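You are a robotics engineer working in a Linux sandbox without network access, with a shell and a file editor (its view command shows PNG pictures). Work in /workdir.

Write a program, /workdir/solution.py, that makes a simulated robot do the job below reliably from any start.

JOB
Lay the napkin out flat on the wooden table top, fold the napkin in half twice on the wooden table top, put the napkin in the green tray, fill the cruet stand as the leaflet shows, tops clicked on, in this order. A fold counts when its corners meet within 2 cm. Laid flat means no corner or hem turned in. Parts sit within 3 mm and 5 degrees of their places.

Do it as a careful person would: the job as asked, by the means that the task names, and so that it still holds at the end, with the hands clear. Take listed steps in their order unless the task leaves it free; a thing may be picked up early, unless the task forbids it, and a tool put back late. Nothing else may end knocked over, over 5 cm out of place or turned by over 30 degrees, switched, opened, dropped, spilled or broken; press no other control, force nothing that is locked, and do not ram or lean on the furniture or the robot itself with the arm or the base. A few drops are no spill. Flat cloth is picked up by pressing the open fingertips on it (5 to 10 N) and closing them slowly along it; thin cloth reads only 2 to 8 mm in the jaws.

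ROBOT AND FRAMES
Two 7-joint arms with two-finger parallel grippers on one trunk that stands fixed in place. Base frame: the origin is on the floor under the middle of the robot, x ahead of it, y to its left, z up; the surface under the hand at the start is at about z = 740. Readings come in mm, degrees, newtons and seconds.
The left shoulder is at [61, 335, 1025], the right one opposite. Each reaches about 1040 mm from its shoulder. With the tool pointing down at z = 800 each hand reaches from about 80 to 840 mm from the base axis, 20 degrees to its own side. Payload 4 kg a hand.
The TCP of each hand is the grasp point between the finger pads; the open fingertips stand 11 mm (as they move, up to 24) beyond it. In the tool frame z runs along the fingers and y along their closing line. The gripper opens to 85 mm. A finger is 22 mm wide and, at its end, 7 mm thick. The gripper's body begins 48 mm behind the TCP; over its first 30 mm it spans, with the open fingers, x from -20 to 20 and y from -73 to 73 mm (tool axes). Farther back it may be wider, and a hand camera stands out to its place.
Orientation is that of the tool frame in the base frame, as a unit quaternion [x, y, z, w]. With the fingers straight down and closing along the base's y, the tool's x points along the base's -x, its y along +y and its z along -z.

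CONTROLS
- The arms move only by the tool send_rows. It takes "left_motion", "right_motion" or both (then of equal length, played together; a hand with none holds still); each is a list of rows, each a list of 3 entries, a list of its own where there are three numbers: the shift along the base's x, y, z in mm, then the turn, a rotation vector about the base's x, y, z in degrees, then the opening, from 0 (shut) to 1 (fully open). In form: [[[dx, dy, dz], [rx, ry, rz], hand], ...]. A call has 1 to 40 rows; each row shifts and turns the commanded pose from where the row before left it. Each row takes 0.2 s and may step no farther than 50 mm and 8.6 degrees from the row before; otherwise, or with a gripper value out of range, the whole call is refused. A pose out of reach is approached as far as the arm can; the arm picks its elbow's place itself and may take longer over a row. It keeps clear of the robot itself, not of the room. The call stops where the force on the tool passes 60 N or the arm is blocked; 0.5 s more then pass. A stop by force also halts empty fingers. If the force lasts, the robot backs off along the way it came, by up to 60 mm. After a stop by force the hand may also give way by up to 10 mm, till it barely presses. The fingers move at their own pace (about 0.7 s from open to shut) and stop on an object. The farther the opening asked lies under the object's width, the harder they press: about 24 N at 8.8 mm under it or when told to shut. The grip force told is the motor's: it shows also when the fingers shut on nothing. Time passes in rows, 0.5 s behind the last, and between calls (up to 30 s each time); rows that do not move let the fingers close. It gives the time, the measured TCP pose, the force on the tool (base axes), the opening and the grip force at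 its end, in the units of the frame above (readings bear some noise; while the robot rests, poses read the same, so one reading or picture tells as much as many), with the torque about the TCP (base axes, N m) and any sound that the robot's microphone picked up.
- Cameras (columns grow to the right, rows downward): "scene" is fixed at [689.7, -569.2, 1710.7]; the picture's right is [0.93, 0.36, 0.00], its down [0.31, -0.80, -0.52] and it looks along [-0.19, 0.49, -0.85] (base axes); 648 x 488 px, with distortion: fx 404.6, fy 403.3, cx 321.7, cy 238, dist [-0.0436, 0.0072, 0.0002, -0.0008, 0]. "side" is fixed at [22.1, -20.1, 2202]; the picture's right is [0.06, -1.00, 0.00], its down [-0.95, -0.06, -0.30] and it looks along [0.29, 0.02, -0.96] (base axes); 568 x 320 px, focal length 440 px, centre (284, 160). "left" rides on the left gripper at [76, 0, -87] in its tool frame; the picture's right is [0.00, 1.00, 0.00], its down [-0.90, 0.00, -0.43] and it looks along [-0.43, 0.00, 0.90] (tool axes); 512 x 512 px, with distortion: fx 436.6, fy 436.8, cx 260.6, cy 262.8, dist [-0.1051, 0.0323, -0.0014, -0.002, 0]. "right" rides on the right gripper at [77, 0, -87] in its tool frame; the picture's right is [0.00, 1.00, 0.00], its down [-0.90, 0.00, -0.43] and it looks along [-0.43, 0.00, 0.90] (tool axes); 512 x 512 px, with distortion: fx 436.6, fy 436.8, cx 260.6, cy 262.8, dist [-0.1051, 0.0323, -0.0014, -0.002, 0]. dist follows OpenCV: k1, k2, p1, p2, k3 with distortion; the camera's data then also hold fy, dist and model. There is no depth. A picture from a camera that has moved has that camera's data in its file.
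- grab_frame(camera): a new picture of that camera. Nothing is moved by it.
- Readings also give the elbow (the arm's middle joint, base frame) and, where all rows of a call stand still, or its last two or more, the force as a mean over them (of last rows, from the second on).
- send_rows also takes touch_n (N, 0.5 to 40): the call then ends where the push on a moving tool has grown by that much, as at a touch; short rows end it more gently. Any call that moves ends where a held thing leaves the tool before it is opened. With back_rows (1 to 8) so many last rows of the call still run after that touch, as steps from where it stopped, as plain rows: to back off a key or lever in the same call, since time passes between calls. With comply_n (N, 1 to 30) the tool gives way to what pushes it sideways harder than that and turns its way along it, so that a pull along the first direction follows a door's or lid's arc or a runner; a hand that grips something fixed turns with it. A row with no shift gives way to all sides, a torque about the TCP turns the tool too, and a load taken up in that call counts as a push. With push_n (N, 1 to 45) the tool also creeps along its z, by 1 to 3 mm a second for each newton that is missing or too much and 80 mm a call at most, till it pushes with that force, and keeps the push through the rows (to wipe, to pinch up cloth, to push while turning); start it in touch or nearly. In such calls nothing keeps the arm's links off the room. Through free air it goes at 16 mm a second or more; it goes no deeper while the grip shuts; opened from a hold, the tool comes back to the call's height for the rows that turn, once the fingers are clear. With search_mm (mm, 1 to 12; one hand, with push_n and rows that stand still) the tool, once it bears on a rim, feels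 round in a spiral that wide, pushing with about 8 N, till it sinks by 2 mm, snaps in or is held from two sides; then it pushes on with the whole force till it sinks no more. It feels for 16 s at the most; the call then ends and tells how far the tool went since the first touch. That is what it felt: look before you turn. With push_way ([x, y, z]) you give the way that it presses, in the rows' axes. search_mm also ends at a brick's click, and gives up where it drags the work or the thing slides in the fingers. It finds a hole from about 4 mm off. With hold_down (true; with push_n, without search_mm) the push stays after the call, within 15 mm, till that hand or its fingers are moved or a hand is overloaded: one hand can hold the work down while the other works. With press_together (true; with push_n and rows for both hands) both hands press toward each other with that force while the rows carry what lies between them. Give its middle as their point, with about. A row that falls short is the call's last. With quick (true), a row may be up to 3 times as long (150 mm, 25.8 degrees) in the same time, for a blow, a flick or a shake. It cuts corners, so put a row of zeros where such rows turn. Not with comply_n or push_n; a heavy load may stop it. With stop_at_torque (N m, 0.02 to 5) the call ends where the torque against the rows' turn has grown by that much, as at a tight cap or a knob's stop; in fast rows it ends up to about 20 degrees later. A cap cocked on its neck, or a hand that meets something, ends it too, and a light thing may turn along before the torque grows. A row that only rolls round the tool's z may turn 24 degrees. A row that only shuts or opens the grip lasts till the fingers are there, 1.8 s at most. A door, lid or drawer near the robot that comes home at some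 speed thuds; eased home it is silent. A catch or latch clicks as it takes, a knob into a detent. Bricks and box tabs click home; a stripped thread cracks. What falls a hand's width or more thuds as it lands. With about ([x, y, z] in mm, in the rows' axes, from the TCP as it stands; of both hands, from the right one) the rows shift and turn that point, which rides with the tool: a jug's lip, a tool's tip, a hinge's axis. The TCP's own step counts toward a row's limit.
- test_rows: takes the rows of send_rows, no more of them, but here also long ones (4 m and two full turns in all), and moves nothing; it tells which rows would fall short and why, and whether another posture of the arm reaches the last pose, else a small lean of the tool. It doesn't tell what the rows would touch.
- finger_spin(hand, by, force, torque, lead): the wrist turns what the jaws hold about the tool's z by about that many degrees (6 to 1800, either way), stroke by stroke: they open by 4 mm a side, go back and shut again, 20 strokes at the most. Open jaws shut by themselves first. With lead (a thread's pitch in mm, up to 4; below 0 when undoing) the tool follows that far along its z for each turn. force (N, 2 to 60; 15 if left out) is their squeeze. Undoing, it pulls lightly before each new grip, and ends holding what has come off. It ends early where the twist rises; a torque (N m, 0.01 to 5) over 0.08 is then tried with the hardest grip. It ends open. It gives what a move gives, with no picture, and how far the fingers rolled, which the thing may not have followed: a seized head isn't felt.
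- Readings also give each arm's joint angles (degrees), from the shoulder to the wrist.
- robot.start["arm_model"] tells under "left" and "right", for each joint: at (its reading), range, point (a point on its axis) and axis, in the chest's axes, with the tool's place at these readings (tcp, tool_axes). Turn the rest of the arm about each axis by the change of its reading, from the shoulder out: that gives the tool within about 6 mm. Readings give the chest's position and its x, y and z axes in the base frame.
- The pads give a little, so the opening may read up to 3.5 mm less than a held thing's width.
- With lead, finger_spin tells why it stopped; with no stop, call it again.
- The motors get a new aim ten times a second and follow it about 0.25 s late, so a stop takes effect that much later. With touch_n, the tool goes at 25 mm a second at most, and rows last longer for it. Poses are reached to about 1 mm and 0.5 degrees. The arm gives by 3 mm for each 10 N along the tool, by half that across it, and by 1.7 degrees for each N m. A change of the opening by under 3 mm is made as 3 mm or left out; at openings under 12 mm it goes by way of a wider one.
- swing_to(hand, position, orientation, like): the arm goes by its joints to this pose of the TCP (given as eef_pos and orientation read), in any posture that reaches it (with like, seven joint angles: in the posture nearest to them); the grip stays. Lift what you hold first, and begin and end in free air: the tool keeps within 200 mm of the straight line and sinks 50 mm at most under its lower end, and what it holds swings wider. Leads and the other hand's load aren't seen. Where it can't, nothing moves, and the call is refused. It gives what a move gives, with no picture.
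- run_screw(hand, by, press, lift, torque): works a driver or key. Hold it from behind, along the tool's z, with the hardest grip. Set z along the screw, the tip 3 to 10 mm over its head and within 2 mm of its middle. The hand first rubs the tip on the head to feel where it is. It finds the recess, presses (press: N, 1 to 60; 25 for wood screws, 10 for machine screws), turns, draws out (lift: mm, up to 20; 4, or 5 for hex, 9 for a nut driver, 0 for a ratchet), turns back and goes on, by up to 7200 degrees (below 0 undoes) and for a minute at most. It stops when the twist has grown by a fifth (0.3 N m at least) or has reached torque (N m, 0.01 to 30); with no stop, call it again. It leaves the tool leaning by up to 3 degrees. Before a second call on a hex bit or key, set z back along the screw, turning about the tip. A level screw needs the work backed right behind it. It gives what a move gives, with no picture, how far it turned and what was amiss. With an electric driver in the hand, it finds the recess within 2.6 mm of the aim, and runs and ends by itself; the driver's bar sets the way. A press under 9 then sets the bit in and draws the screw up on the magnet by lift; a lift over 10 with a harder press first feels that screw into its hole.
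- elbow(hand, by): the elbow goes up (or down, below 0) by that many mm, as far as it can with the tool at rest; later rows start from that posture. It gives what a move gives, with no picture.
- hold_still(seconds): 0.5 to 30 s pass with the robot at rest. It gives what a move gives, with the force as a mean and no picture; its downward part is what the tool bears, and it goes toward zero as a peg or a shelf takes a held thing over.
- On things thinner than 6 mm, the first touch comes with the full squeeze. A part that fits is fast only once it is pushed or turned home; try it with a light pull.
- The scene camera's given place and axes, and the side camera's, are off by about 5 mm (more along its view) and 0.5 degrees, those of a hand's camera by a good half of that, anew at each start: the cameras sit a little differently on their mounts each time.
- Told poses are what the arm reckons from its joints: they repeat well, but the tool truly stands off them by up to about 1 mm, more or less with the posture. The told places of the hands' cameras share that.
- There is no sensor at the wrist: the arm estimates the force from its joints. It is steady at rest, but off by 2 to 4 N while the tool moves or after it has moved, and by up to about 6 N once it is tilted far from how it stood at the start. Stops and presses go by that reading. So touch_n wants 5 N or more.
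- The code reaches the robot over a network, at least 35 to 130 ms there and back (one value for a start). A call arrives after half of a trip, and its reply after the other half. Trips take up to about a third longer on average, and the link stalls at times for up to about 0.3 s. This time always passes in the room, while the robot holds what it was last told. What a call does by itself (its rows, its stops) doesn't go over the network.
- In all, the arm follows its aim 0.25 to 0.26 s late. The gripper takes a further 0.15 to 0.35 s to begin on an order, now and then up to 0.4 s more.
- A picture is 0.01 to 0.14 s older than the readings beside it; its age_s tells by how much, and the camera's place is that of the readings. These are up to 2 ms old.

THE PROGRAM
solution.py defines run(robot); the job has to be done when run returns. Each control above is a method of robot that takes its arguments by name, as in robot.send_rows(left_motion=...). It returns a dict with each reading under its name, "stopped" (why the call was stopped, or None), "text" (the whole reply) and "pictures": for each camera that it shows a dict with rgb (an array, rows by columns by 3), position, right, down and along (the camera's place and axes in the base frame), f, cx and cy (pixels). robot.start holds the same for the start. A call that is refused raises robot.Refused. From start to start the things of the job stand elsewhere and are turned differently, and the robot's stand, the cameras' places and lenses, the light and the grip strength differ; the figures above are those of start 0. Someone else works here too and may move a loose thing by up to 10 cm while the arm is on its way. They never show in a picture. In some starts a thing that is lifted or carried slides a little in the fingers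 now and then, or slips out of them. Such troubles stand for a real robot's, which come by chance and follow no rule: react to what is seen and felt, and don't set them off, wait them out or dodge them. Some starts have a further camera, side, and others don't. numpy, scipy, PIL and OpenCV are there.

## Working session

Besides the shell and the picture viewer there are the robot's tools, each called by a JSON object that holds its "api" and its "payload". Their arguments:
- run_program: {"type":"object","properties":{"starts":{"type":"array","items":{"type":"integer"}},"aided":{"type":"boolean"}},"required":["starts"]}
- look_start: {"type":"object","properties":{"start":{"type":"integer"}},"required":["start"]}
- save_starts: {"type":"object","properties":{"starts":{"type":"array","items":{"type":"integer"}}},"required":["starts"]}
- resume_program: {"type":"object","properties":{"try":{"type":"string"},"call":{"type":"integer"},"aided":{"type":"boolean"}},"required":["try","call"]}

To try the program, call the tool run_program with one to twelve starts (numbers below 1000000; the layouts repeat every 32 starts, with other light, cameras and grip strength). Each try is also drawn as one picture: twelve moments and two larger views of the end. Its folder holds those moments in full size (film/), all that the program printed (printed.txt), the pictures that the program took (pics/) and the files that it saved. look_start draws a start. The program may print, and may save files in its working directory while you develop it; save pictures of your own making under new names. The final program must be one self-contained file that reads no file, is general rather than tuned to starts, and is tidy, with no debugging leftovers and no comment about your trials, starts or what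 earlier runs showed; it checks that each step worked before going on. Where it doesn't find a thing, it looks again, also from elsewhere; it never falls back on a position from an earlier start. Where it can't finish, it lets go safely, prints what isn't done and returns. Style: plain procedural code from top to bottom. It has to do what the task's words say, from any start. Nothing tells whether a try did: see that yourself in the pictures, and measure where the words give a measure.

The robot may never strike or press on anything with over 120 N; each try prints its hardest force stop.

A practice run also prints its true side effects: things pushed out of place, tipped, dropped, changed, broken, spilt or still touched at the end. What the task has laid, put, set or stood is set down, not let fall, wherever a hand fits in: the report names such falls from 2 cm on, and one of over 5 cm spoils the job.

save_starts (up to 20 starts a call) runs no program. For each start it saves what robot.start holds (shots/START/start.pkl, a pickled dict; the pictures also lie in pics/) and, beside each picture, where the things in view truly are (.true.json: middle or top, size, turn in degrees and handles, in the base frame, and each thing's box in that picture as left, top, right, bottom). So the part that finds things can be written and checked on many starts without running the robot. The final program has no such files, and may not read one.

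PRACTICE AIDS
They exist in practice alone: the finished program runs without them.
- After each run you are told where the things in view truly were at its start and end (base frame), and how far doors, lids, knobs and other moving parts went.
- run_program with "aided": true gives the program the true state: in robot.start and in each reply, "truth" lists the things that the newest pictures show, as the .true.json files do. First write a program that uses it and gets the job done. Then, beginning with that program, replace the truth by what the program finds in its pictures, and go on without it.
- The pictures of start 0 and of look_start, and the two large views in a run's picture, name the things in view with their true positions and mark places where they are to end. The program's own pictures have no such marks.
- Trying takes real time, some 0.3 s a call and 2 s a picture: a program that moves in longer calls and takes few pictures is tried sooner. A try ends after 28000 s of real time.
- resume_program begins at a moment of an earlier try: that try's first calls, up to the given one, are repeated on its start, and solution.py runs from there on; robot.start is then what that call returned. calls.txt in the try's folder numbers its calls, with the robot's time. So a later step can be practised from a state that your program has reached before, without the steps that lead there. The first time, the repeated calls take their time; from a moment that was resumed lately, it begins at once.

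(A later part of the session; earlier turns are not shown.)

```bash
cd /workdir && cat dev/p7_napkin.py
```

```text
# ---------------------------------------------------------------- handling the napkin

SIDE = {"left": 1, "right": -1}
FINGERS = 24.0
# Where the fingers pinch a corner: along the hem between the hands, and in from it.
CORNER_PINCH = [32.0, 14.0]
# The corners of a fold have to lie closer together than this, as the outline shows them.
CORNERS_MEET = 18.0
MOST_PASSES, MOST_FOLDS = 20, 8


def work_middle():
    """The middle of the free strip between the board, the tray, the leaflet and the table's near edge."""
    board, tray = state["board"]["foot"], state["tray"]
    tray_side = tray["foot"][1] - TRAY[0] / np.sqrt(2) * np.cos(np.radians(abs(wrap(tray["yaw"], 90)) - 45))
    y = (board[1] + BOARD[1] / 2 + tray_side) / 2
    x = max(470.0, board[0] + TABLE_MIDDLE[0] - TABLE_SIZE[0] / 2 + NAPKIN / 2 + 45)
    far_hem = np.array([(NAPKIN / 2 + 40, side * NAPKIN / 2, TABLE) for side in (1, -1)])
    while local(state["leaflet"], far_hem + [x, y, 0])[:, 0].max() > 0:
        x -= 4
    return np.array([x, y])


def see_napkin(place, z=TABLE + 1):
    """The whole napkin as the left camera sees it from above; it is searched for if it is not at the place."""
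    if distance(position("right"), REST["right"]) > 5:
        rest("right")
    elsewhere = [work_middle() + offset for offset in ((0, 0), (0, 300), (0, -200))]
    for _ in range(7):
        picture = view_from("left", place - [15, 0], yaw=0.0)
        shape = napkin_shape([picture], place, z)
        if shape is None:
            place = elsewhere[0]
            elsewhere = elsewhere[1:] + [place]
            continue
        shape["picture"] = picture
        middle = (shape["outline"].min(0) + shape["outline"].max(0)) / 2
        around = np.c_[shape["outline"], 0 * shape["outline"][:, 0] + z][:, None] + np.mgrid[-9:10:18, -9:10:18, :1].reshape(3, -1).T
        if distance(middle, place) < 25 or distance(middle, place) < 90 and sample(picture["clear"], project(picture, around)).min() > 0.5:
            return shape
        place = middle
    raise Unfinished("the napkin was not found")


def tip_pose(hand, tip, yaw, pitch=0.0, roll=0.0, fingers=FINGERS):
    """The pose with the fingertips' lowest edge at a point, leaning as much more as the arm's reach asks."""
    outward = direction(bearing(hand, tip))
    way = direction(yaw) if abs(direction(yaw) @ outward) > 0.6 and tip[2] < TABLE + 40 else outward
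    for more in sorted(range(-48, 49, 2), key=abs) + [0]:
        axes = tool_axes(yaw, direction(yaw) * pitch + direction(yaw + 90) * roll + way * more)
        point = tip - axes[:, 2] * fingers + UP * 11 * abs(axes[2, 0])
        if wrist_in_range(hand, point, axes):
            break
    return point, axes


def pair_at(middle, z, angle, span, turns, fingers=FINGERS, lag=0.0):
    """Poses of both hands, `span` apart on a line that runs toward the left one; turns are (yaw off the line, pitch, roll).

    The right hand keeps `lag` nearer to the cloth's free end: lower while it hangs, behind once it lies.
    """
    lower = np.clip(z - TABLE - 6, 0, lag)
    offsets = {"left": np.zeros(3), "right": -at_height(direction(angle - 90) * (lag - lower), lower)}
    return {hand: tip_pose(hand, at_height(middle + direction(angle) * SIDE[hand] * span / 2, z) + offsets[hand],
                           angle + turns[hand][0], *turns[hand][1:], fingers=fingers) for hand in turns}


def gap_between(poses, width):
    balls = hand_balls(width)
    left, right = (poses[hand][0] + balls[:, :3] @ poses[hand][1].T for hand in HANDS)
    return float((np.linalg.norm(left[:, None] - right, axis=2) - balls[:, 3] - balls[:, 3:]).min())


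def strain(hand, pose, width):
    """How awkward a pose is for an arm: its lean, its wrist's turn and how near it comes to things."""
    yaw, lean = yaw_and_lean(pose[1])
    swing = abs(wrap(yaw - bearing(hand, pose[0])))
    return (np.linalg.norm(lean) / 12 + max(swing - 130, 0) ** 2 / 150 + max(5 - hand_room([pose], width), 0)
            + 50 * (not wrist_in_range(hand, *pose)))


def plan_pair(stages, span, yaws, width, roll=0.0):
    """The least awkward turns for both hands through stages (middle, z, angle), the first of them on the cloth, and their cost."""
    options = {hand: [] for hand in HANDS}
    for hand in HANDS:
        for yaw in yaws[hand]:
            for pitch in range(-24, 25, 6):
                turns = (yaw, pitch, roll * np.sin(np.radians(yaw + 90)))
                poses = [pair_at(*stage, span, {hand: turns})[hand] for stage in stages]
                askew = abs(poses[0][1][2, 1]) * 57 - abs(roll)
                cost = np.mean([strain(hand, pose, width * (pose is poses[0])) for pose in poses]) + abs(askew)
                options[hand].append((cost, turns, poses))
    plans = [(left[0] + right[0] + max(38 - min(gap_between(dict(zip(HANDS, poses)), width) for poses in zip(left[2], right[2])), 0) / 4,
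              {"left": left[1], "right": right[1]}) for left in options["left"] for right in options["right"]]
    return min(plans, key=lambda plan: plan[0])


def come_over(poses, width, height):
    """Brings the hands to a height over poses, round each other and the things. False if the arms cannot get there."""
    over = {hand: (point + UP * height, axes) for hand, (point, axes) in poses.items()}
    ways = []
    for hand in poses:
        state["grip"][hand] = width
        raise_elbow(hand)
    for level, aside in ((0, 0), (910, 0), (910, 70), (910, 150), (980, 150), (980, 240)):
        stops = [{hand: eased(hand, at_height(point + [0, SIDE[hand] * aside, 0], max(point[2], level)), axes)
                  for hand, (point, axes) in ends.items()}
                 for ends in ({hand: (position(hand), orientation(hand)) for hand in poses}, over)]
        paths = route(stops + [over], 42)
        room = min(hand_room(path, width) for path in paths.values())
        if len(poses) == 2:
            room = min(room, *(gap_between(dict(zip(paths, both)), width) - 30 for both in zip(*paths.values())))
        ways.append((-min(room, 12) // 3, len(ways), paths))
    for _, _, paths in sorted(ways):
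        if in_reach({hand: paths[hand] + [poses[hand]] for hand in poses}):
            return not follow(paths)
    return False


def holding(hands=HANDS):
    return all(opening(hand) > 0.7 for hand in hands)


def clear_off(hands=HANDS):
    """Opens the fingers a little and lifts them off the cloth."""
    set_grip(hands, [12, 24])
    follow(path_to({hand: eased(hand, position(hand) + UP * 90, orientation(hand)) for hand in hands}, 25))


def slide_fingers(ways, widths, force):
    """Takes pressed fingers through openings while each hand moves its way by half of the change, so one finger stays put."""
    start = state["grip"][next(iter(ways))]
    steps = np.abs(np.diff([start, *widths])) / 2
    state["grip"].update({hand: float(widths[-1]) for hand in ways})
    send({f"{hand}_motion": [[[*(way * step).tolist(), 0.0], [0.0, 0.0, 0.0], float(width) / FULL_OPENING]
                             for step, width in zip(steps, widths)] for hand, way in ways.items()}, push_n=force)


def pinch_up(poses, width, way=np.zeros(2), force=8):
    """Presses the open fingertips on the cloth under them and closes them along it."""
    hands = list(poses)
    follow(path_to({hand: (point + UP * 6, axes) for hand, (point, axes) in poses.items()}, 8), touch_n=12)
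    set_grip(hands, [width] * (force - 1), push_n=force)
    slide_fingers({hand: way for hand in hands}, np.linspace(width, 0, 6)[1:], force - 1)
    shift(hands, UP * 12, 10)


def pinch(poses, width, way=np.zeros(2)):
    """Pinches the cloth at the poses. True if each hand then holds it; if not, all have let go."""
    if not come_over(poses, width, 50):
        return False
    pinch_up(poses, width, way)
    held = holding(poses)
    if not held:
        clear_off(list(poses))
    return held


def lay_down(start, end, floor, hang, angle, span, turns, lag=0.0):
    """Lowers hanging cloth along a curve that keeps it drawn out behind the hands."""
    shares = np.linspace(0, 1, int(distance(start, end) / 13))
    stops = [pair_at(start + (end - start) * share, floor + 6 + hang * (1 - share ** 1.6), angle, span, turns, lag=lag)
             for share in shares]
    if follow(route(stops)):
        follow(route(stops[-1:], 15), touch_n=15)


def plain_spots(shape):
    """Places on the napkin where both fingertips land on cloth, with room for the hand."""
    cells = shape["cells"][shape["depth"] >= min(26, 0.7 * shape["depth"].max())][::7]
    room = room_at(np.c_[cells, np.zeros(len(cells)) + TABLE + 10], ["tray"])
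    return cells[room >= min(50, room.max())]


def outermost_spots(shape):
    spots = plain_spots(shape)
    return np.unique(spots[np.argmax(spots @ direction(np.arange(0, 360, 30)), axis=0)], axis=0)


def fetch_napkin(shape, aside=0.0):
    """Lifts the napkin by one end off whatever it lies on and lays it lengthwise in the free strip."""
    middle, ways = work_middle() + [0, aside], []
    for spot in outermost_spots(shape):
        in_tray = np.abs(local(state["tray"], at_height(spot, 0))[:2]).max() < TRAY[0] / 2
        tip = at_height(spot, floor_at(spot) + 5 * in_tray)
        outward = distance(spot, shape["cells"].mean(0)) / 20 + state["random"].normal()
        ways += [(strain(hand, tip_pose(hand, tip, yaw), 44) + (hand == "right") + abs(yaw) / 200 - outward, hand, tip, yaw)
                 for hand in HANDS for yaw in range(-90, 91, 30)]
    _, hand, tip, yaw = min(ways, key=lambda way: way[0])
    state["dropped"] = []
    if hand == "right":
        rest("left")
    if pinch({hand: tip_pose(hand, tip, yaw)}, 44):
        turns, start, end = {hand: (0.0, 0.0, 0.0)}, middle + [165, 0], np.array([max(middle[0] - 180, 290), middle[1]])
        lifted = tip[:2] + (shape["cells"].mean(0) - tip[:2]) * 0.6
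        follow(route([{hand: tip_pose(hand, at_height(lifted, TABLE + 370), yaw)}, pair_at(start, TABLE + 370, 0, 0, turns)], 35))
        lay_down(start, end, TABLE + 6, 345, 0, 0, turns)
        clear_off([hand])


def corner_hold(corner, hem):
    along, inward = corner["hems"][hem], corner["hems"][1 - hem]
    return {"point": corner["point"] + along * CORNER_PINCH[0] + inward * CORNER_PINCH[1], "along": along, "inward": inward,
            "corner": corner}


def known_corners(shape):
    """The napkin's own corners in view. One that a hand has just set down is crumpled, but known from before."""
    corners = true_corners(shape["picture"], shape)
    for place, earlier in state["dropped"]:
        corner = min(corners, key=lambda corner: distance(corner["point"], place), default=None)
        if corner and distance(corner["point"], place) < 32 and earlier["score"] > corner["score"]:
            corner.update(red=earlier["red"], score=max(corner["score"], earlier["score"] - 0.08))
    return sorted((corner for corner in corners if corner["score"] > 0.27), key=lambda corner: -corner["score"])[:5]


def ways_to_hold(shape):
    """Pairs of places to lift the napkin by, with their worth: best are two of its corners that share a hem."""
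    corners, spots = known_corners(shape), [{"point": spot} for spot in outermost_spots(shape)]
    ways = [(distance(first["point"], second["point"]) / 900, first, second) for index, first in enumerate(spots) for second in spots[:index]]
    for index, first in enumerate(corners):
        for spot in spots:
            hem = int(np.argmax(first["hems"] @ (spot["point"] - first["point"])))
            ways.append((first["score"] - 0.3 + first["hems"][hem] @ (spot["point"] - first["point"]) / 800, corner_hold(first, hem), spot))
        for second in corners[:index]:
            between = second["point"] - first["point"]
            for mine, its in ((0, 1), (1, 0), (0, 0), (1, 1)):
                stripes_fit = first["red"][mine] == second["red"][its] and first["red"][1 - mine] != second["red"][1 - its]
                facing = (first["hems"][mine] - second["hems"][its]) @ unit(between) / 2
                straight = facing > 0.95 and np.linalg.norm(between) > 265
                if np.linalg.norm(between) < NAPKIN + 12 and (stripes_fit or straight):
                    worth = first["score"] + second["score"] + 0.3 * facing + 0.2 * (mine != its) - 0.4 * (not stripes_fit) - 0.3
                    ways.append((worth, corner_hold(first, mine), corner_hold(second, its)))
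    return [way for way in ways if distance(way[1]["point"], way[2]["point"]) > 135]


def plan_spreading(left, right):
    """How the hands pinch at two places and which way they then draw the napkin out, and the cost of it."""
    between = left["point"] - right["point"]
    plan = {"middle": (left["point"] + right["point"]) / 2, "angle": heading(between), "span": np.linalg.norm(between), "off": {},
            "holds": {"left": left, "right": right}}
    yaws, bulk = {}, 0.0
    for hand, hold in zip(HANDS, (left, right)):
        along = hold.get("along", -SIDE[hand] * unit(between))
        swing = wrap(heading(along) + SIDE[hand] * 90 - bearing(hand, hold["point"]))
        plan["off"][hand] = np.clip(swing, -135, 135) - swing
        yaws[hand] = [bearing(hand, hold["point"]) + np.clip(swing, -135, 135) - plan["angle"]]
        bulk += hold.get("inward", np.zeros(2)) @ direction(heading(along) + SIDE[hand] * 90)
    plan["way"] = 1 if bulk < -0.5 else -1
    plan["z"] = max(floor_at(left["point"]), floor_at(right["point"]))
    cost, plan["turns"] = plan_pair([(plan["middle"], plan["z"], plan["angle"])], plan["span"], yaws, 38)
    crossed = max(abs(wrap(plan["angle"] - 90)) - 95, 0)
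    return cost + sum(map(abs, plan["off"].values())) / 12 + crossed / 8 + (plan["way"] > 0), plan


def choose_holds(shape, boldness):
    """The best plan to spread the napkin, or None; the bolder, the more of a chance the lesser ones get."""
    ways = [(worth + boldness * state["random"].normal(), first, second) for worth, first, second in ways_to_hold(shape)]
    plans = []
    for worth, first, second in sorted(ways, key=lambda way: -way[0])[:24]:
        for holds in ((first, second), (second, first)):
            if holds[0]["point"][1] > holds[1]["point"][1] - 90 and all(cost > -worth for cost, _ in plans):
                cost, plan = plan_spreading(*holds)
                plans += [(cost / 15 - worth, plan)] * int(cost < 14)
    return min(plans, key=lambda entry: entry[0])[1] if plans else None


def spread(plan):
    """Lifts the napkin by two places, draws it taut and lays it down again. False if the hands found no hold."""
    span, turns, way = plan["span"], plan["turns"], plan["way"]
    if not pinch(pair_at(plan["middle"], plan["z"], plan["angle"], span, turns), 38):
        return False
    middle, angle = work_middle(), 90 + wrap(plan["angle"] - 90)
    level = {hand: np.array([plan["off"][hand] - 90, 0.0, 0.0]) for hand in HANDS}
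    stops = [pair_at(plan["middle"], TABLE + 110, angle, span - 12, turns)]
    for share in (0.25, 0.5, 0.75, 1.0):
        blend = {hand: level[hand] + (1 - share) * (turns[hand] + np.array([plan["angle"] - angle, 0, 0]) - level[hand]) for hand in HANDS}
        stops.append(pair_at(plan["middle"] + (middle - plan["middle"]) * share, TABLE + min(110 + 330 * share, 335),
                             angle + (90 - angle) * share, min(span - 12, span + (240 - span) * share), blend))
    follow(route(stops, 35))
    tips = [position(hand) + orientation(hand)[:, 2] * FINGERS for hand in HANDS]
    wide = np.arange(3.0, (276 - distance(*tips)) / 2, 3.0)
    if len(wide) and holding():
        follow({hand: [(position(hand) + [0, SIDE[hand] * step, 0], orientation(hand)) for step in wide] for hand in HANDS}, touch_n=6)
    span = distance(*(position(hand) + orientation(hand)[:, 2] * FINGERS for hand in HANDS)) - 4
    end = middle + [way * (NAPKIN / 2 - CORNER_PINCH[1]), 0]
    start = np.array([max(end[0] - way * 335, 235), end[1]])
    follow(route([pair_at(start, TABLE + 325, 90, span, level)], 35))
    lay_down(start, end, TABLE, 304, 90, span, level)
    if span < 255:
        set_grip(HANDS, [0] * 4, push_n=4)
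        slide_fingers({hand: np.array([0.0, SIDE[hand]]) for hand in HANDS}, [13, 26, 38, 38, 38], 4)
    clear_off()
    state["dropped"] = [(end + [way * CORNER_PINCH[1], SIDE[hand] * (span / 2 + 20)], hold["corner"])
                        for hand, hold in plan["holds"].items() if "corner" in hold]
    return True


def both_ways(stages, span, yaws, width, roll=0.0):
    """The better of the two ways to share out the ends of a line: its cost, stages and turns."""
    plans = []
    for flip in (0, 180):
        turned = [(middle, z, angle + flip) for middle, z, angle in stages]
        crossed = max(abs(wrap(turned[0][2] - 90)) - 95, 0)
        if crossed < 45:
            cost, turns = plan_pair(turned, span, dict.fromkeys(HANDS, yaws), width, roll * (1 - flip / 90))
            plans.append((cost + crossed / 8, turned, turns))
    return min(plans, key=lambda plan: plan[0])


def smooth(shape, corners):
    """Draws ridges out of the spread napkin with the open fingertips of both hands, wherever it lies too narrow."""
    pulls = 0
    for first, second, third, fourth in (corners, np.roll(corners, -1, axis=0)):
        for share in (0.18, 0.82):
            ends = [shape["outline"][np.argmin(np.linalg.norm(shape["outline"] - a - (b - a) * share, axis=1))]
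                    for a, b in ((fourth, third), (first, second))]
            width, middle = distance(*ends), np.mean(ends, axis=0)
            if width > NAPKIN - 7:
                continue
            _, ((_, _, angle),), turns = both_ways([(middle, TABLE, heading(ends[0] - ends[1]))], width - 64, (0, 180), FULL_OPENING)
            over, on = (pair_at(middle, TABLE + up, angle, width - 2 * inset, turns, fingertip_reach(FULL_OPENING))
                        for up, inset in ((20, 32), (4, 12)))
            if come_over(over, FULL_OPENING, 25):
                follow(route([over, on], 10))
                set_grip(HANDS, [FULL_OPENING] * 4, push_n=5)
                step = at_height(direction(angle), 0) * (NAPKIN + 4 - width) / 10
                follow({hand: [(position(hand) + SIDE[hand] * step * count, orientation(hand)) for count in range(1, 6)] for hand in HANDS}, push_n=4)
                shift(HANDS, UP * 45, 25)
                pulls += 1
    return pulls


def on_free_wood(shape):
    line = np.c_[shape["outline"], np.zeros(len(shape["outline"])) + TABLE]
    return board_distance(line[:, :2]).min() > -1 and room_at(line).min() > -3


def measure(shape):
    """The corners of the napkin's outline, the lengths of its sides, and how far it strays from that figure."""
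    corners, stray = as_rectangle(shape)
    return corners, np.linalg.norm(np.roll(corners, -1, axis=0) - corners, axis=1), stray


def lay_flat():
    """Works on the napkin until it lies flat and square on the wood."""
    state["dropped"] = []
    smoothed = misses = passes = 0
    while passes < MOST_PASSES:
        shape = see_napkin(work_middle())
        corners, sides, stray = measure(shape)
        if sides.min() > NAPKIN - 9 and sides.max() < NAPKIN + 12 and stray < 8 and on_free_wood(shape):
            return shape
        if sides.min() > NAPKIN - 45 and stray < 22 and smoothed < 2 and smooth(shape, corners):
            smoothed += 1
            continue
        smoothed, passes = 0, passes + 1
        plan = misses < 2 and choose_holds(shape, 0.04 * min(passes - 1, 4) + 0.12 * misses)
        if plan:
            misses = 0 if spread(plan) else misses + 1
        else:
            fetch_napkin(shape)
            misses = 0
    raise Unfinished("the napkin could not be laid flat")


def folded_to(shape, length, width):
    """Whether the napkin's outline has the size that even layers give."""
    _, sides, stray = measure(shape)
    excess = np.sort(sides) - [width, width, length, length]
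    return stray < 15 and excess.min() > -16 and excess.max() < 14


def corners_meet(shape):
    """Whether the twice folded napkin has its corners together. Those that lie apart jut from the outline as steps."""
    corners = measure(shape)[0]
    line = shape["outline"][np.linalg.norm(shape["outline"] - corners[0], axis=1) < 60]
    steps = line[np.argmax(line @ direction(heading(corners[0] - corners[2]) + np.array([-31, 31])), axis=0)] if len(line) else corners[:2]
    return folded_to(shape, NAPKIN / 2, NAPKIN / 2) and distance(*steps) < CORNERS_MEET


def fold_first(shape):
    """Lifts the flat napkin by its midline and lays it down toward the left, so that the halves lie on each other."""
    middle, corners = work_middle(), measure(shape)[0]
    far, near = (hem_middle(shape["picture"], *corners[pair]) for pair in ([1, 2], [3, 0]))
    centre, span, start, end = (far + near) / 2, distance(far, near) - 32, middle - [0, 140], middle + [0, 125]
    stages = [(centre, TABLE, heading(far - near)), (start, TABLE + 165, 0), (end, TABLE, 0)]
    _, ((_, _, angle), (_, _, square), _), turns = both_ways(stages, span, (0, 180), 38)
    if pinch(pair_at(centre, TABLE, angle, span, turns), 38):
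        follow(route([pair_at(centre - [0, 30], TABLE + 170, angle, span, turns)], 20))
        follow(route([pair_at(start, TABLE + 165, square, span * 1.02, turns)], 25))
        lay_down(start, end, TABLE, 135, square, span * 1.02, turns)
        clear_off()
    return see_napkin(middle)


def fold_second(shape):
    """Folds the strip across. The left hand lifts its closed side first, which raises a ridge in both layers for the right hand."""
    corners = measure(shape)[0]
    middle = np.array([work_middle()[0], corners.mean(0)[1]])
    closed, loose = (hem_middle(shape["picture"], *corners[pair]) for pair in ([2, 3], [0, 1]))
    across, angle = unit(closed - loose), heading(closed - loose)
    left, right = closed - across * 13, loose + across * 18 - [3, 0]
    centre, span, start, end = (left + right) / 2, distance(left, right), middle - [145, 0], middle + [85, 0]
    turns = {"left": (0, -8, 0), "right": (180, -8, 0)}
    if pinch({"left": tip_pose("left", at_height(left, TABLE), angle, -8)}, 38):
        raised = loose + across * np.sqrt(distance(left, loose) ** 2 - 92 ** 2)
        move("left", *tip_pose("left", at_height(raised, TABLE + 82), angle, -8), speed=15)
        point, axes = tip_pose("right", at_height(right, TABLE), angle + 180, -14)
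        if come_over({"right": (point - at_height(across * 40, 0), axes)}, 36, 50):
            for width in (36, 46, 56):
                state["grip"]["right"] = width
                move("right", point + UP * 25, axes, speed=12)
                pinch_up({"right": (point, axes)}, width, force=6)
                if opening("right") > 2.4:
                    break
            follow(route([pair_at(centre - across * 10, TABLE + 92, angle, span - 3, turns, lag=18),
                          pair_at(centre - [30, 0], TABLE + 170, angle, span, turns, lag=18)], 20))
            follow(route([pair_at(start, TABLE + 165, 90, span * 1.015, turns, lag=18)], 25))
            lay_down(start, end, TABLE, 135, 90, span * 1.015, turns, lag=18)
            set_grip(HANDS, [0] * 4, push_n=4)
            shift(HANDS, np.array([45.0, 0.0, 0.0]), 6, push_n=4)
        else:
            move("left", *tip_pose("left", at_height(left, TABLE + 8), angle, -8), speed=15)
        clear_off()
    return see_napkin(middle + [45, 0])


def locate_tray():
    """Fixes the tray's place from above; it is looked for from farther off if it is not where it was."""
    for away, reach in ((490, 30), (600, 150), (660, 150)):
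        near = state["tray"]["foot"][:2]
        tray = find_patch([view_from("left", near, away, 0.0)], "tray", TRAY, TABLE + TRAY[2] - 2, near, reach, range(-45, 45, 5))
        if tray["score"] > 0.45:
            state["tray"] = tray
            return
    raise Unfinished("the tray was not found")


def put_in_tray(shape):
    """Takes the folded napkin by its far crease, one finger of each hand on it and one beyond, and lays it in the tray."""
    tray, corners, width = state["tray"], measure(shape)[0], 58
    angle, square = heading(corners[2] - corners[1]), 90 + wrap(tray["yaw"], 90)
    ahead, span = direction(angle - 90), distance(corners[1], corners[2]) - 44
    middle = corners[1:3].mean(0) - ahead * 15
    start, end = (tray["foot"][:2] + direction(square - 90) * along for along in (-135, 54))
    stages = [(middle, TABLE + 3, angle), (start, TABLE + 165, square), (end, TABLE + 5, square)]
    _, turns = plan_pair(stages, span, dict.fromkeys(HANDS, (0, 180)), width, 8)
    if not pinch(pair_at(*stages[0], span, turns), width, -ahead):
        return see_napkin(corners.mean(0))
    turns = {hand: (*turns[hand][:2], 0.0) for hand in HANDS}
    lifted = middle - ahead * 60
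    follow(route([pair_at(lifted + (start - lifted) * share, TABLE + 215, angle + (square - angle) * share, span, turns)
                  for share in (0.0, 0.33, 0.67, 1.0)], 22))
    lay_down(start, end, TABLE + 9, 150, square, span, turns)
    clear_off()
    return see_napkin(tray["foot"][:2], TABLE + 9)


def in_tray(shape):
    line = np.c_[shape["outline"], np.zeros(len(shape["outline"]))]
    return np.abs(local(state["tray"], line)[:, :2]).max() < TRAY[0] / 2 - 6


def uncover_stand():
    """Takes the napkin off the stand, if it lies on it."""
    for _ in range(3):
        shape = see_napkin(work_middle() - [0, 60])
        if "stand" in state:
            top = state["stand"]["foot"] + np.mgrid[-55:56:5, -55:56:5, 26:27].reshape(3, -1).T @ turn([0, 0, -state["stand"]["yaw"]])
            if sample(softened(shape["picture"], "red", 1.0), project(shape["picture"], top)).mean() < 0.04:
                return
        fetch_napkin(shape, 70)
        rest("left")
        survey(["stand"])


def do_napkin():
    """A fold whose corners do not meet is shaken out and made anew."""
    for _ in range(MOST_FOLDS):
        shape = fold_first(lay_flat())
        if not folded_to(shape, NAPKIN, NAPKIN / 2):
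            continue
        shape = fold_second(shape)
        for _ in range(3):
            if corners_meet(shape):
                locate_tray()
                shape = put_in_tray(see_napkin(shape["cells"].mean(0)))
                if in_tray(shape) and corners_meet(shape):
                    return
    raise Unfinished("the napkin could not be folded neatly and put in the tray")
```

```bash
cd /workdir && cat dev/p6_cloth.py
```

```text
# ---------------------------------------------------------------- seeing the napkin

# The napkin's side, its stripes and the narrower stripe along each hem.
NAPKIN, STRIPE, HEM_STRIPE = 312.0, 14.65, 9.5


def napkin_shape(pictures, middle, z=TABLE + 1):
    """The napkin as seen from straight above: its outline, anticlockwise, and its cells of one mm. None if not in view."""
    red, places = plan_view(pictures, "red", middle, 360, z, 1)
    free = on_table(places)
    red = (free & (red > 0.5)).astype(np.uint8)
    checks = cv2.morphologyEx(red, cv2.MORPH_CLOSE, disc(31))
    rim = cv2.dilate(red, disc(31)) & (plan_view(pictures, "cloth", middle, 360, z, 1)[0] > 0.5) & (board_distance(places[..., :2]) > 1)
    count, labels, sizes, _ = cv2.connectedComponentsWithStats(cv2.morphologyEx(checks | rim, cv2.MORPH_OPEN, disc(5)))
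    if count < 2 or sizes[1:, cv2.CC_STAT_AREA].max() < 5000:
        return None
    mask = ndimage.binary_fill_holes(labels == 1 + np.argmax(sizes[1:, cv2.CC_STAT_AREA]))
    border = max(cv2.findContours(mask.astype(np.uint8), cv2.RETR_EXTERNAL, cv2.CHAIN_APPROX_NONE)[0], key=len)[:, 0]
    line = ndimage.gaussian_filter1d(places[border[:, 1], border[:, 0], :2], 1.5, axis=0, mode="wrap")
    if cv2.contourArea(line.astype(np.float32), oriented=True) < 0:
        line = line[::-1]
    return {"outline": line, "cells": places[mask][:, :2], "depth": ndimage.distance_transform_edt(mask)[mask]}


def corner_match(picture, values, sigma):
    """How well corners (x, y, heading of the first hem) match, for each colouring of the stripes at their two hems."""
    steps = np.arange(2.0, 39.0, 3.0)
    patch = np.stack(np.meshgrid(steps, steps, indexing="ij"), -1).reshape(-1, 2)
    stripes = np.floor((patch - HEM_STRIPE) / STRIPE)
    patterns = np.array([np.array([0.0, 0.4, 1.0])[((stripes + 1 + reds) % 2).sum(1).astype(int)]
                         for reds in ((0, 0), (0, 1), (1, 0), (1, 1))])
    hems = [np.vstack([np.c_[steps, 0 * steps + side], np.c_[0 * steps + side, steps]]) for side in (2.0, -2.0)]
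    frames = turn(np.outer(values[:, 2], -UP))[:, :2]
    redness, inside, outside = (
        sample(softened(picture, name, sigma / 2), project(picture, np.c_[values[:, :2], 0 * values[:, 0] + TABLE + 2][:, None] + points @ frames))
        for name, points in (("redness", patch), ("cloth", hems[0]), ("cloth", hems[1])))
    redness, patterns = (layer - layer.mean(1, keepdims=True) for layer in (redness, patterns))
    likeness = redness @ patterns.T / np.outer(np.linalg.norm(redness, axis=1) + 0.1, np.linalg.norm(patterns, axis=1))
    return likeness * np.maximum((inside - outside).mean(1, keepdims=True), 0)


def true_corners(picture, shape):
    """The corners of the outline that have the stripes of the napkin's own corners, the surest first."""
    line = shape["outline"]
    ahead, behind = (np.roll(line, step, axis=0) - line for step in (-22, 22))
    angle = (heading(behind.T) - heading(ahead.T)) % 360
    corners = []
    for index in np.nonzero((angle == ndimage.minimum_filter1d(angle, 31, mode="wrap")) & (angle < 135))[0]:
        yaw = heading(ahead[index]) + angle[index] / 2 - 45
        guesses = grid_about(line[index], 6, 3, yaw + np.arange(-20, 21, 5))
        values, score = best_fit(lambda values, sigma: corner_match(picture, values, sigma).max(1), guesses, [1.5, 1.5, 3])
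        second_is_red, first_is_red = divmod(int(corner_match(picture, values[None], 1.0).argmax()), 2)
        corners.append({"point": values[:2], "hems": direction(values[2] + np.array([0, 90])).T,
                        "red": (first_is_red, second_is_red), "score": score})
    return sorted(corners, key=lambda corner: -corner["score"])


def as_rectangle(shape):
    """Corners, anticlockwise from the near right, where straight lines through the four sides of the outline meet, and the outline's worst stray."""
    line = shape["outline"]
    corners = cv2.boxPoints(cv2.minAreaRect(line.astype(np.float32))).astype(float)
    corners = corners[np.argsort(heading((corners - corners.mean(0)).T))]
    for _ in range(3):
        sides = []
        for first, second in zip(corners, np.roll(corners, -1, axis=0)):
            along = unit(second - first)
            share, off = (line - first) @ along / distance(first, second), (line - first) @ [-along[1], along[0]]
            near = line[(share > 0.08) & (share < 0.92) & (np.abs(off) < 40)]
            vx, vy, x, y = cv2.fitLine(np.vstack([near, first, second]).astype(np.float32), cv2.DIST_HUBER, 2, 0.01, 0.01)[:, 0]
            sides.append([vy, -vx, vy * x - vx * y])
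        corners = np.array([np.linalg.lstsq(pair[:, :2], pair[:, 2], rcond=None)[0]
                            for pair in np.stack([np.roll(sides, 1, axis=0), sides], 1)])
    stray = max(abs(cv2.pointPolygonTest(corners.astype(np.float32), point.tolist(), True)) for point in line[::3])
    gaps = np.linalg.norm(line[:, None] - corners, axis=2).min(0)
    return corners, max(stray, gaps.max() - 3)


def hem_middle(picture, first, second):
    """The napkin's own middle on the side from one corner to the next: the nearest place where its stripes change."""
    along, middle = unit(second - first), (first + second) / 2
    offsets, depths = np.arange(-2 * STRIPE, 2 * STRIPE, 0.5), np.arange(3, 3 + 2 * STRIPE)
    places = at_height(middle, TABLE + 1) + offsets[:, None, None] * at_height(along, 0) + depths[:, None] * np.cross(UP, at_height(along, 0))
    profile = sample(softened(picture, "redness", 0.5), project(picture, places)).mean(1)
    reddest = np.angle((profile - profile.mean()) @ np.exp(1j * np.pi * offsets / STRIPE)) * STRIPE / np.pi
    return middle + along * wrap(reddest + STRIPE / 2, STRIPE)
```

```bash
cd /workdir && cat dev/p0_core.py dev/p2_room.py
```

```text
import cv2
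import numpy as np
from scipy import ndimage, optimize
from scipy.spatial.transform import Rotation

# All lengths are in mm and all angles in degrees, in the base frame.
HANDS = ("left", "right")
SHOULDER = {"left": np.array([61.0, 335.0, 1025.0]), "right": np.array([61.0, -335.0, 1025.0])}
UP = np.array([0.0, 0.0, 1.0])
FULL_OPENING = 85.0
CAMERA_IN_TOOL = np.array([76.5, 0.0, -87.0])
CAMERA_PITCH = 25.4
UPPER_ARM, FOREARM, TOOL_LENGTH = 420.8, 314.3, 310.0
ARM_REACH = (258.0, 716.0)

# What the program knows: the robot, its last reply, the grips asked for and all that was seen.
state = {}


class Unfinished(Exception):
    """A step of the job could not be done."""


class Lost(Exception):
    """The hand missed a thing, or no longer has it."""


# ---------------------------------------------------------------- geometry

def unit(vector):
    vector = np.asarray(vector, float)
    return vector / max(np.linalg.norm(vector), 1e-9)


def heading(vector):
    return np.degrees(np.arctan2(vector[1], vector[0]))


def direction(angle):
    return np.array([np.cos(np.radians(angle)), np.sin(np.radians(angle))])


def wrap(angle, period=360.0):
    return (angle + period / 2) % period - period / 2


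def at_height(xy, z):
    return np.array([xy[0], xy[1], z], float)


def distance(a, b):
    return float(np.linalg.norm(np.asarray(a)[:2] - np.asarray(b)[:2]))


def turn(rotation_vector):
    return Rotation.from_rotvec(rotation_vector, degrees=True).as_matrix()


def turn_between(first, second):
    return Rotation.from_matrix(second @ first.T).as_rotvec(degrees=True)


def tool_axes(yaw, lean=(0.0, 0.0)):
    """Fingers down with the camera on the side `yaw`, then tipped so that they point along `lean`."""
    return turn([lean[1], -lean[0], 0.0]) @ turn([0.0, 0.0, yaw]) @ np.diag([1.0, -1.0, -1.0])


def yaw_and_lean(axes):
    lean = unit(axes[:2, 2]) * np.degrees(np.arccos(np.clip(-axes[2, 2], -1, 1)))
    return heading(turn([-lean[1], lean[0], 0.0]) @ axes[:, 0]), lean


def bearing(hand, point):
    """The yaw at which the wrist is in the middle of its range."""
    return heading(np.asarray(point)[:2] - SHOULDER[hand][:2])


def arm_shape(hand, point, axes):
    """The wrist's distance from the shoulder, and how far the upper arm leans out with the elbow at its highest."""
    wrist = point - TOOL_LENGTH * axes[:, 2] - SHOULDER[hand]
    reach = np.linalg.norm(wrist)
    spread = np.arccos(min((UPPER_ARM ** 2 + reach ** 2 - FOREARM ** 2) / (2 * UPPER_ARM * reach), 1.0))
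    return reach, np.degrees(np.arccos(wrist[2] / reach) - spread)


def wrist_in_range(hand, point, axes, slack=0.0):
    """The upper arm has to stay leaning out: upright, it lets the shoulder wind round to its end stop."""
    reach, leaning = arm_shape(hand, point, axes)
    return ARM_REACH[0] - slack < reach < ARM_REACH[1] + slack and leaning > 10 - slack / 2


def comfortable(hand, point, axes):
    """Whether a pose lies well within the arm's range."""
    return wrist_in_range(hand, point, axes) and abs(wrap(yaw_and_lean(axes)[0] - bearing(hand, point))) <= 135


def eased(hand, point, axes):
    """The pose with the fingers leaning as much farther out or in as the arm's reach asks."""
    outward = direction(bearing(hand, point))
    for angle in sorted(range(-45, 60, 3), key=abs):
        leaning = turn([outward[1] * angle, -outward[0] * angle, 0.0]) @ axes
        if wrist_in_range(hand, point, leaning):
            return point, leaning
    return point, axes


# ---------------------------------------------------------------- motion

def reading(hand, name):
    return np.array(state["reply"][f"{hand}_{name}"], float)


def position(hand):
    return reading(hand, "eef_pos")


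def orientation(hand):
    return Rotation.from_quat(reading(hand, "orientation")).as_matrix()


def opening(hand):
    return float(reading(hand, "opening"))


def wound_yaw(hand):
    """The hand's yaw, with the full turn that its last joint stands in."""
    model = state["robot"].start["arm_model"][hand]
    sense = -np.sign(np.dot(model["axis"][6], model["tool_axes"][2]))
    rough = sense * reading(hand, "joint angles")[6] + bearing(hand, position(hand))
    return rough + wrap(yaw_and_lean(orientation(hand))[0] - rough)


def posture(hand, point, axes):
    """A pose as six numbers that can be blended without passing the wrist's end stop."""
    yaw, lean = yaw_and_lean(axes)
    return np.r_[point, bearing(hand, point) + wrap(yaw - bearing(hand, point)), lean]


def route(stops, speed=45.0, origin=None):
    """Poses along straight lines through stops {hand: (point, axes)}, from an origin or from where the hands are."""
    here = {hand: posture(hand, *origin[hand]) if origin else
            np.r_[position(hand), wound_yaw(hand), yaw_and_lean(orientation(hand))[1]] for hand in stops[0]}
    paths = {hand: [] for hand in here}
    turn_rate = min(8.0, speed / 3 + 1)
    for stop in stops:
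        steps = {hand: posture(hand, *pose) - here[hand] for hand, pose in stop.items()}
        count = int(max(max(np.linalg.norm(step[:3]) / speed, np.linalg.norm(step[3:]) / turn_rate)
                        for step in steps.values())) + 1
        for hand, step in steps.items():
            values = here[hand] + np.outer(np.arange(1, count + 1) / count, step)
            paths[hand] += [(value[:3], tool_axes(value[3], value[4:])) for value in values]
            here[hand] = values[-1]
    return paths


def path_to(goals, speed=45.0):
    return route([goals], speed)


def rows_along(paths):
    motions = {}
    for hand, path in paths.items():
        poses = [(position(hand), orientation(hand))] + list(path)
        motions[f"{hand}_motion"] = [
            [(b[0] - a[0]).tolist(), turn_between(a[1], b[1]).tolist(), state["grip"][hand] / FULL_OPENING]
            for a, b in zip(poses, poses[1:])]
    return motions


def send(motions, **options):
    """Plays rows of any number; returns why they were stopped, or None."""
    for first in range(0, len(next(iter(motions.values()))), 40):
        part = {name: rows[first:first + 40] for name, rows in motions.items()}
        state["reply"] = state["robot"].send_rows(**part, **options)
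        state["clicks"] += any(line.startswith("heard") and "snap" in line for line in state["reply"]["text"].splitlines())
        if state["reply"]["stopped"]:
            break
    return state["reply"]["stopped"]


def follow(paths, **options):
    return send(rows_along(paths), **options)


def move(hand, point, axes=None, speed=45.0, **options):
    axes = orientation(hand) if axes is None else axes
    return follow(path_to({hand: (np.asarray(point, float), axes)}, speed), **options)


def shift(hands, step, speed=45.0, **options):
    return follow(path_to({hand: (position(hand) + step, orientation(hand)) for hand in hands}, speed), **options)


def stands_at(hand, point, axes):
    return np.linalg.norm(position(hand) - point) < 4 and np.linalg.norm(turn_between(orientation(hand), axes)) < 3


def raise_elbow(hand, droop=45.0):
    """Brings the elbow back up where it has sunk to one side."""
    highest = SHOULDER[hand][2] + UPPER_ARM * np.cos(np.radians(arm_shape(hand, position(hand), orientation(hand))[1]))
    if highest - reading(hand, "elbow")[2] > droop:
        state["reply"] = state["robot"].elbow(hand=hand, by=float(highest - reading(hand, "elbow")[2]))


def in_reach(paths):
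    sparse = {hand: path[::-(len(path) // 40 + 1)][::-1] for hand, path in paths.items()}
    motions = rows_along(sparse)
    return "fall short" not in state["robot"].test_rows(**motions)["text"]


def set_grip(hands, widths, **options):
    """Takes the fingers through the given openings while the hands stand still."""
    still = [0.0, 0.0, 0.0]
    rows = [[still, still, float(width) / FULL_OPENING] for width in widths]
    state["grip"].update({hand: float(widths[-1]) for hand in hands})
    return send({f"{hand}_motion": rows for hand in hands}, **options)


def fingertip_reach(width):
    """How far the fingertips stand beyond the TCP at an opening."""
    return float(np.interp(width, [0, 20, 35, 50, 65, 75, 85], [24.4, 24.2, 23.3, 21.5, 18.5, 15.4, 11.0]))


# ---------------------------------------------------------------- cameras

def project(picture, points):
    """Pixel places of points."""
    offset = np.asarray(points, float) - picture["position"]
    depth = np.maximum(offset @ picture["along"], 1.0)
    x = np.clip(offset @ picture["right"] / depth, -1.2, 1.2)
    y = np.clip(offset @ picture["down"] / depth, -1.2, 1.2)
    k1, k2, p1, p2, k3 = picture.get("dist", np.zeros(5))
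    r = x * x + y * y
    scale = 1 + r * (k1 + r * (k2 + r * k3))
    return np.stack([picture["cx"] + picture["f"] * (x * scale + 2 * p1 * x * y + p2 * (r + 2 * x * x)),
                     picture["cy"] + picture.get("fy", picture["f"]) * (y * scale + p1 * (r + 2 * y * y) + 2 * p2 * x * y)], -1)


def sight_lines(picture, pixels):
    """Unit vectors from the camera through pixels."""
    matrix = np.array([[picture["f"], 0, picture["cx"]], [0, picture.get("fy", picture["f"]), picture["cy"]], [0, 0, 1]])
    flat = cv2.undistortPoints(np.asarray(pixels, float).reshape(-1, 1, 2), matrix,
                               np.asarray(picture.get("dist", np.zeros(5)), float)).reshape(-1, 2)
    lines = np.outer(flat[:, 0], picture["right"]) + np.outer(flat[:, 1], picture["down"]) + picture["along"]
    return lines / np.linalg.norm(lines, axis=1, keepdims=True)


def on_level(picture, pixels, z):
    """Where the sight lines through pixels meet the level z."""
    lines = sight_lines(picture, pixels)
    return picture["position"] + lines * ((z - picture["position"][2]) / lines[:, 2:])


def looking_down(camera_point, yaw=0.0, lean=(0.0, 0.0)):
    """The hand's pose that puts its camera at a point, looking down but for `lean`."""
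    axes = turn([lean[1], -lean[0], 0.0]) @ tool_axes(yaw, direction(yaw) * CAMERA_PITCH)
    return camera_point - axes @ CAMERA_IN_TOOL, axes


# ---------------------------------------------------------------- keeping clear

TABLE = 740.0
TABLE_SIZE, TABLE_MIDDLE = np.array([800.0, 1280.0]), np.array([160.0, 140.0])
BOARD = np.array([340.0, 230.0, 8.0])
STAND = np.array([132.0, 132.0, 26.0])
TRAY = np.array([220.0, 220.0, 22.0])
LEAFLET_WIDTH, LEAFLET_HEIGHT, LEAFLET_DEPTH, LEAFLET_LEAN = 420.0, 265.0, 193.0, 34.0
WELL_SPACING, WELL_RADIUS = 68.0, 23.25
OUT_OF_REACH = "out of reach"

# Each kind of part as cylinders (radius, from, to) along its axis, and where the fingertips take it.
SHAPES = {"cruet": [(22.5, 0, 72), (16.0, 72, 84), (9.3, 84, 108)], "shaker": [(22.5, 0, 72)],
          "pourer": [(13.0, 0, 16), (4.5, 16, 26), (2.4, 26, 40)], "top": [(22.5, 0, 16)]}
MIDDLE = {"cruet": 44.0, "shaker": 36.0, "pourer": 7.0, "top": 16.0}
KINDS = {"oil cruet": "cruet", "vinegar cruet": "cruet", "cheese shaker": "shaker", "chili shaker": "shaker",
         "first pourer": "pourer", "second pourer": "pourer", "first top": "top", "second top": "top"}


def radius_of(name):
    return SHAPES[KINDS[name]][0][0]


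def height_of(name):
    return SHAPES[KINDS[name]][-1][2]


def middle_of(name):
    return state[name]["foot"] + state[name]["axis"] * MIDDLE[KINDS[name]]


def local(thing, points):
    """Points in the level frame of a thing with a foot and a yaw."""
    return (np.asarray(points, float) - thing["foot"]) @ turn([0.0, 0.0, thing["yaw"]])


def box_distance(offsets, half_sizes):
    excess = np.abs(offsets) - half_sizes
    return np.linalg.norm(np.maximum(excess, 0), axis=-1) + np.minimum(excess.max(-1), 0)


def board_distance(xy):
    """How far points lie outside the serving board; below zero on it."""
    points = np.concatenate([xy, np.zeros_like(xy[..., :1])], -1)
    return box_distance(local(state["board"], points)[..., :2], BOARD[:2] / 2)


def floor_at(xy):
    return TABLE + BOARD[2] * (board_distance(np.asarray(xy, float)[..., :2]) < 0)


def room_at(points, ignore=()):
    """The distance from each point to the nearest thing on the table, or to the walls at its far and right edges."""
    leaflet = local(state["leaflet"], points)
    face = leaflet @ [-np.cos(np.radians(LEAFLET_LEAN)), 0.0, np.sin(np.radians(LEAFLET_LEAN))]
    block = box_distance(leaflet - [LEAFLET_DEPTH / 2, 0, 0], [LEAFLET_DEPTH / 2, LEAFLET_WIDTH / 2, LEAFLET_HEIGHT])
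    from_middle = (points[..., :2] - state["board"]["foot"][:2] - TABLE_MIDDLE) * [1, -1]
    room = np.minimum(np.maximum(face, block), (TABLE_SIZE / 2 - from_middle).min(-1))
    for name, size in (("tray", TRAY), ("stand", STAND)):
        if name in state and name not in ignore:
            room = np.minimum(room, box_distance(local(state[name], points), size * [0.5, 0.5, 1.0]))
    for name, kind in KINDS.items():
        if name in state and name not in ignore:
            offsets = points - state[name]["foot"]
            along = offsets @ state[name]["axis"]
            across = np.linalg.norm(offsets - along[..., None] * state[name]["axis"], axis=-1)
            for radius, low, high in SHAPES[kind]:
                inside = np.stack([across, along - (low + high) / 2], -1)
                room = np.minimum(room, box_distance(inside, [radius, (high - low) / 2]))
    return room


def hand_balls(width):
    """Balls (x, y, z, radius) in the tool frame that cover the hand at an opening."""
    tip, half = fingertip_reach(width), width / 2
    finger = [(6, 3.5, 5, 5), (6, 3.5, 17, 5), (6, 5, 29, 6), (7, 12, 45, 11), (7, 18, 62, 13)]
    balls = [(a * x, b * (half + y), tip - back, radius) for x, y, back, radius in finger for a in (1, -1) for b in (1, -1)]
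    balls += [(0, y, -68, 21) for y in (-40, 0, 40)]
    balls += [(0, 0, z, 45) for z in (-115, -150, -190, -230, -270, -310)]
    return np.array(balls + [(80, 0, -100, 32), (45, 0, -195, 45)], float)


def hand_room(poses, width, ignore=(), load=None):
    """The least room that the hand, and balls that it carries, have at any of the poses."""
    balls = hand_balls(width) if load is None else np.vstack([hand_balls(width), load])
    points = np.array([point + balls[:, :3] @ axes.T for point, axes in poses])
    over_table = np.where(balls[:, 3] > 25, points[..., 2] - TABLE - BOARD[2], np.inf)
    return float((np.minimum(room_at(points, ignore), over_table) - balls[:, 3]).min())


def floor_room(point, axes, width):
    """How far the hand stays above the table and the board."""
    balls = hand_balls(width)
    centres = point + balls[:, :3] @ axes.T
    floor = TABLE + BOARD[2] * (board_distance(centres[:, :2]) < balls[:, 3] + 1)
    return float((centres[:, 2] - balls[:, 3] - floor).min())


def way_to(hand, point, axes, ignore=(), load=None):
    """Stops that lead up, across and down to a pose, no higher than it takes to clear everything."""
    start, start_axes = position(hand), orientation(hand)
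    farther, nearer = (start, point) if start[0] > point[0] else (point, start)
    ways = []
    for level in np.arange(min(start[2], point[2]), 1150.0, 15.0):
        first = eased(hand, at_height(start, max(level, start[2])), start_axes)
        last = eased(hand, at_height(point, max(level, point[2])), axes)
        corner = eased(hand, np.array([nearer[0], farther[1], max(first[0][2], last[0][2])]), axes if farther is point else start_axes)
        for stops in ([last], [corner, last]):
            crossing = route([{hand: pose} for pose in stops], 25.0, {hand: first})[hand]
            room = hand_room([first] + crossing, state["grip"][hand], ignore, load)
            if not all(wrist_in_range(hand, *pose, slack=10) for pose in crossing):
                room = min(room, 10) - 5
            ways.append((room, ([first] if level > start[2] else []) + stops + ([(point, axes)] if level > point[2] else [])))
            if room > 14:
                return ways[-1][1]
    return max(ways, key=lambda way: way[0])[1]


def travel(hand, point, axes, speed=45.0, ignore=(), load=None):
    """Takes a hand to a pose over the things in its way. Returns why it is not there, or None."""
    raise_elbow(hand)
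    paths = route([{hand: pose} for pose in way_to(hand, point, axes, ignore, load)], speed)
    if not in_reach(paths):
        return OUT_OF_REACH
    return follow(paths) or (None if stands_at(hand, point, axes) else OUT_OF_REACH)


def withdraw(hand, height, speed=20.0):
    """Lifts an empty hand."""
    goal = eased(hand, position(hand) + UP * height, orientation(hand))
    if move(hand, *goal, speed=speed):
        move(hand, *goal, speed=speed)


def outside_work_area(xy):
    """How far points lie to the right of the strip between the board and the tray, where the napkin is folded."""
    return BOARD[1] / 2 - local(state["board"], np.c_[xy, np.zeros(len(xy))])[:, 1]


def free_spots(near, radius, ignore=(), clear_of_work=None):
    """Level places with room for a thing and for the hand that takes it again, the nearest to a point first."""
    board = state["board"]["foot"]
    grid = np.stack(np.meshgrid(board[0] + np.arange(-200, 300, 8.0), board[1] + np.arange(-460, 460, 8.0)), -1).reshape(-1, 2)
    table = box_distance(grid - board[:2] - TABLE_MIDDLE, TABLE_SIZE / 2) < -radius - 25
    reach = np.linalg.norm(grid - SHOULDER["right"][:2], axis=1)
    level = (board_distance(grid) > radius + 4) | (board_distance(grid) < -min(radius, 50) - 4)
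    grid = grid[level & table & (reach > 280 + radius) & (reach < 630 - radius)]
    if clear_of_work is not None:
        grid = grid[outside_work_area(grid) > clear_of_work]
    points = np.c_[grid, floor_at(grid)]
    crowding = np.maximum(max(radius + 25, 68) - room_at(points + 10 * UP, ignore), 0)
    return points[np.argsort(np.linalg.norm(grid - near[:2], axis=1) + crowding ** 2 / 3)]
```

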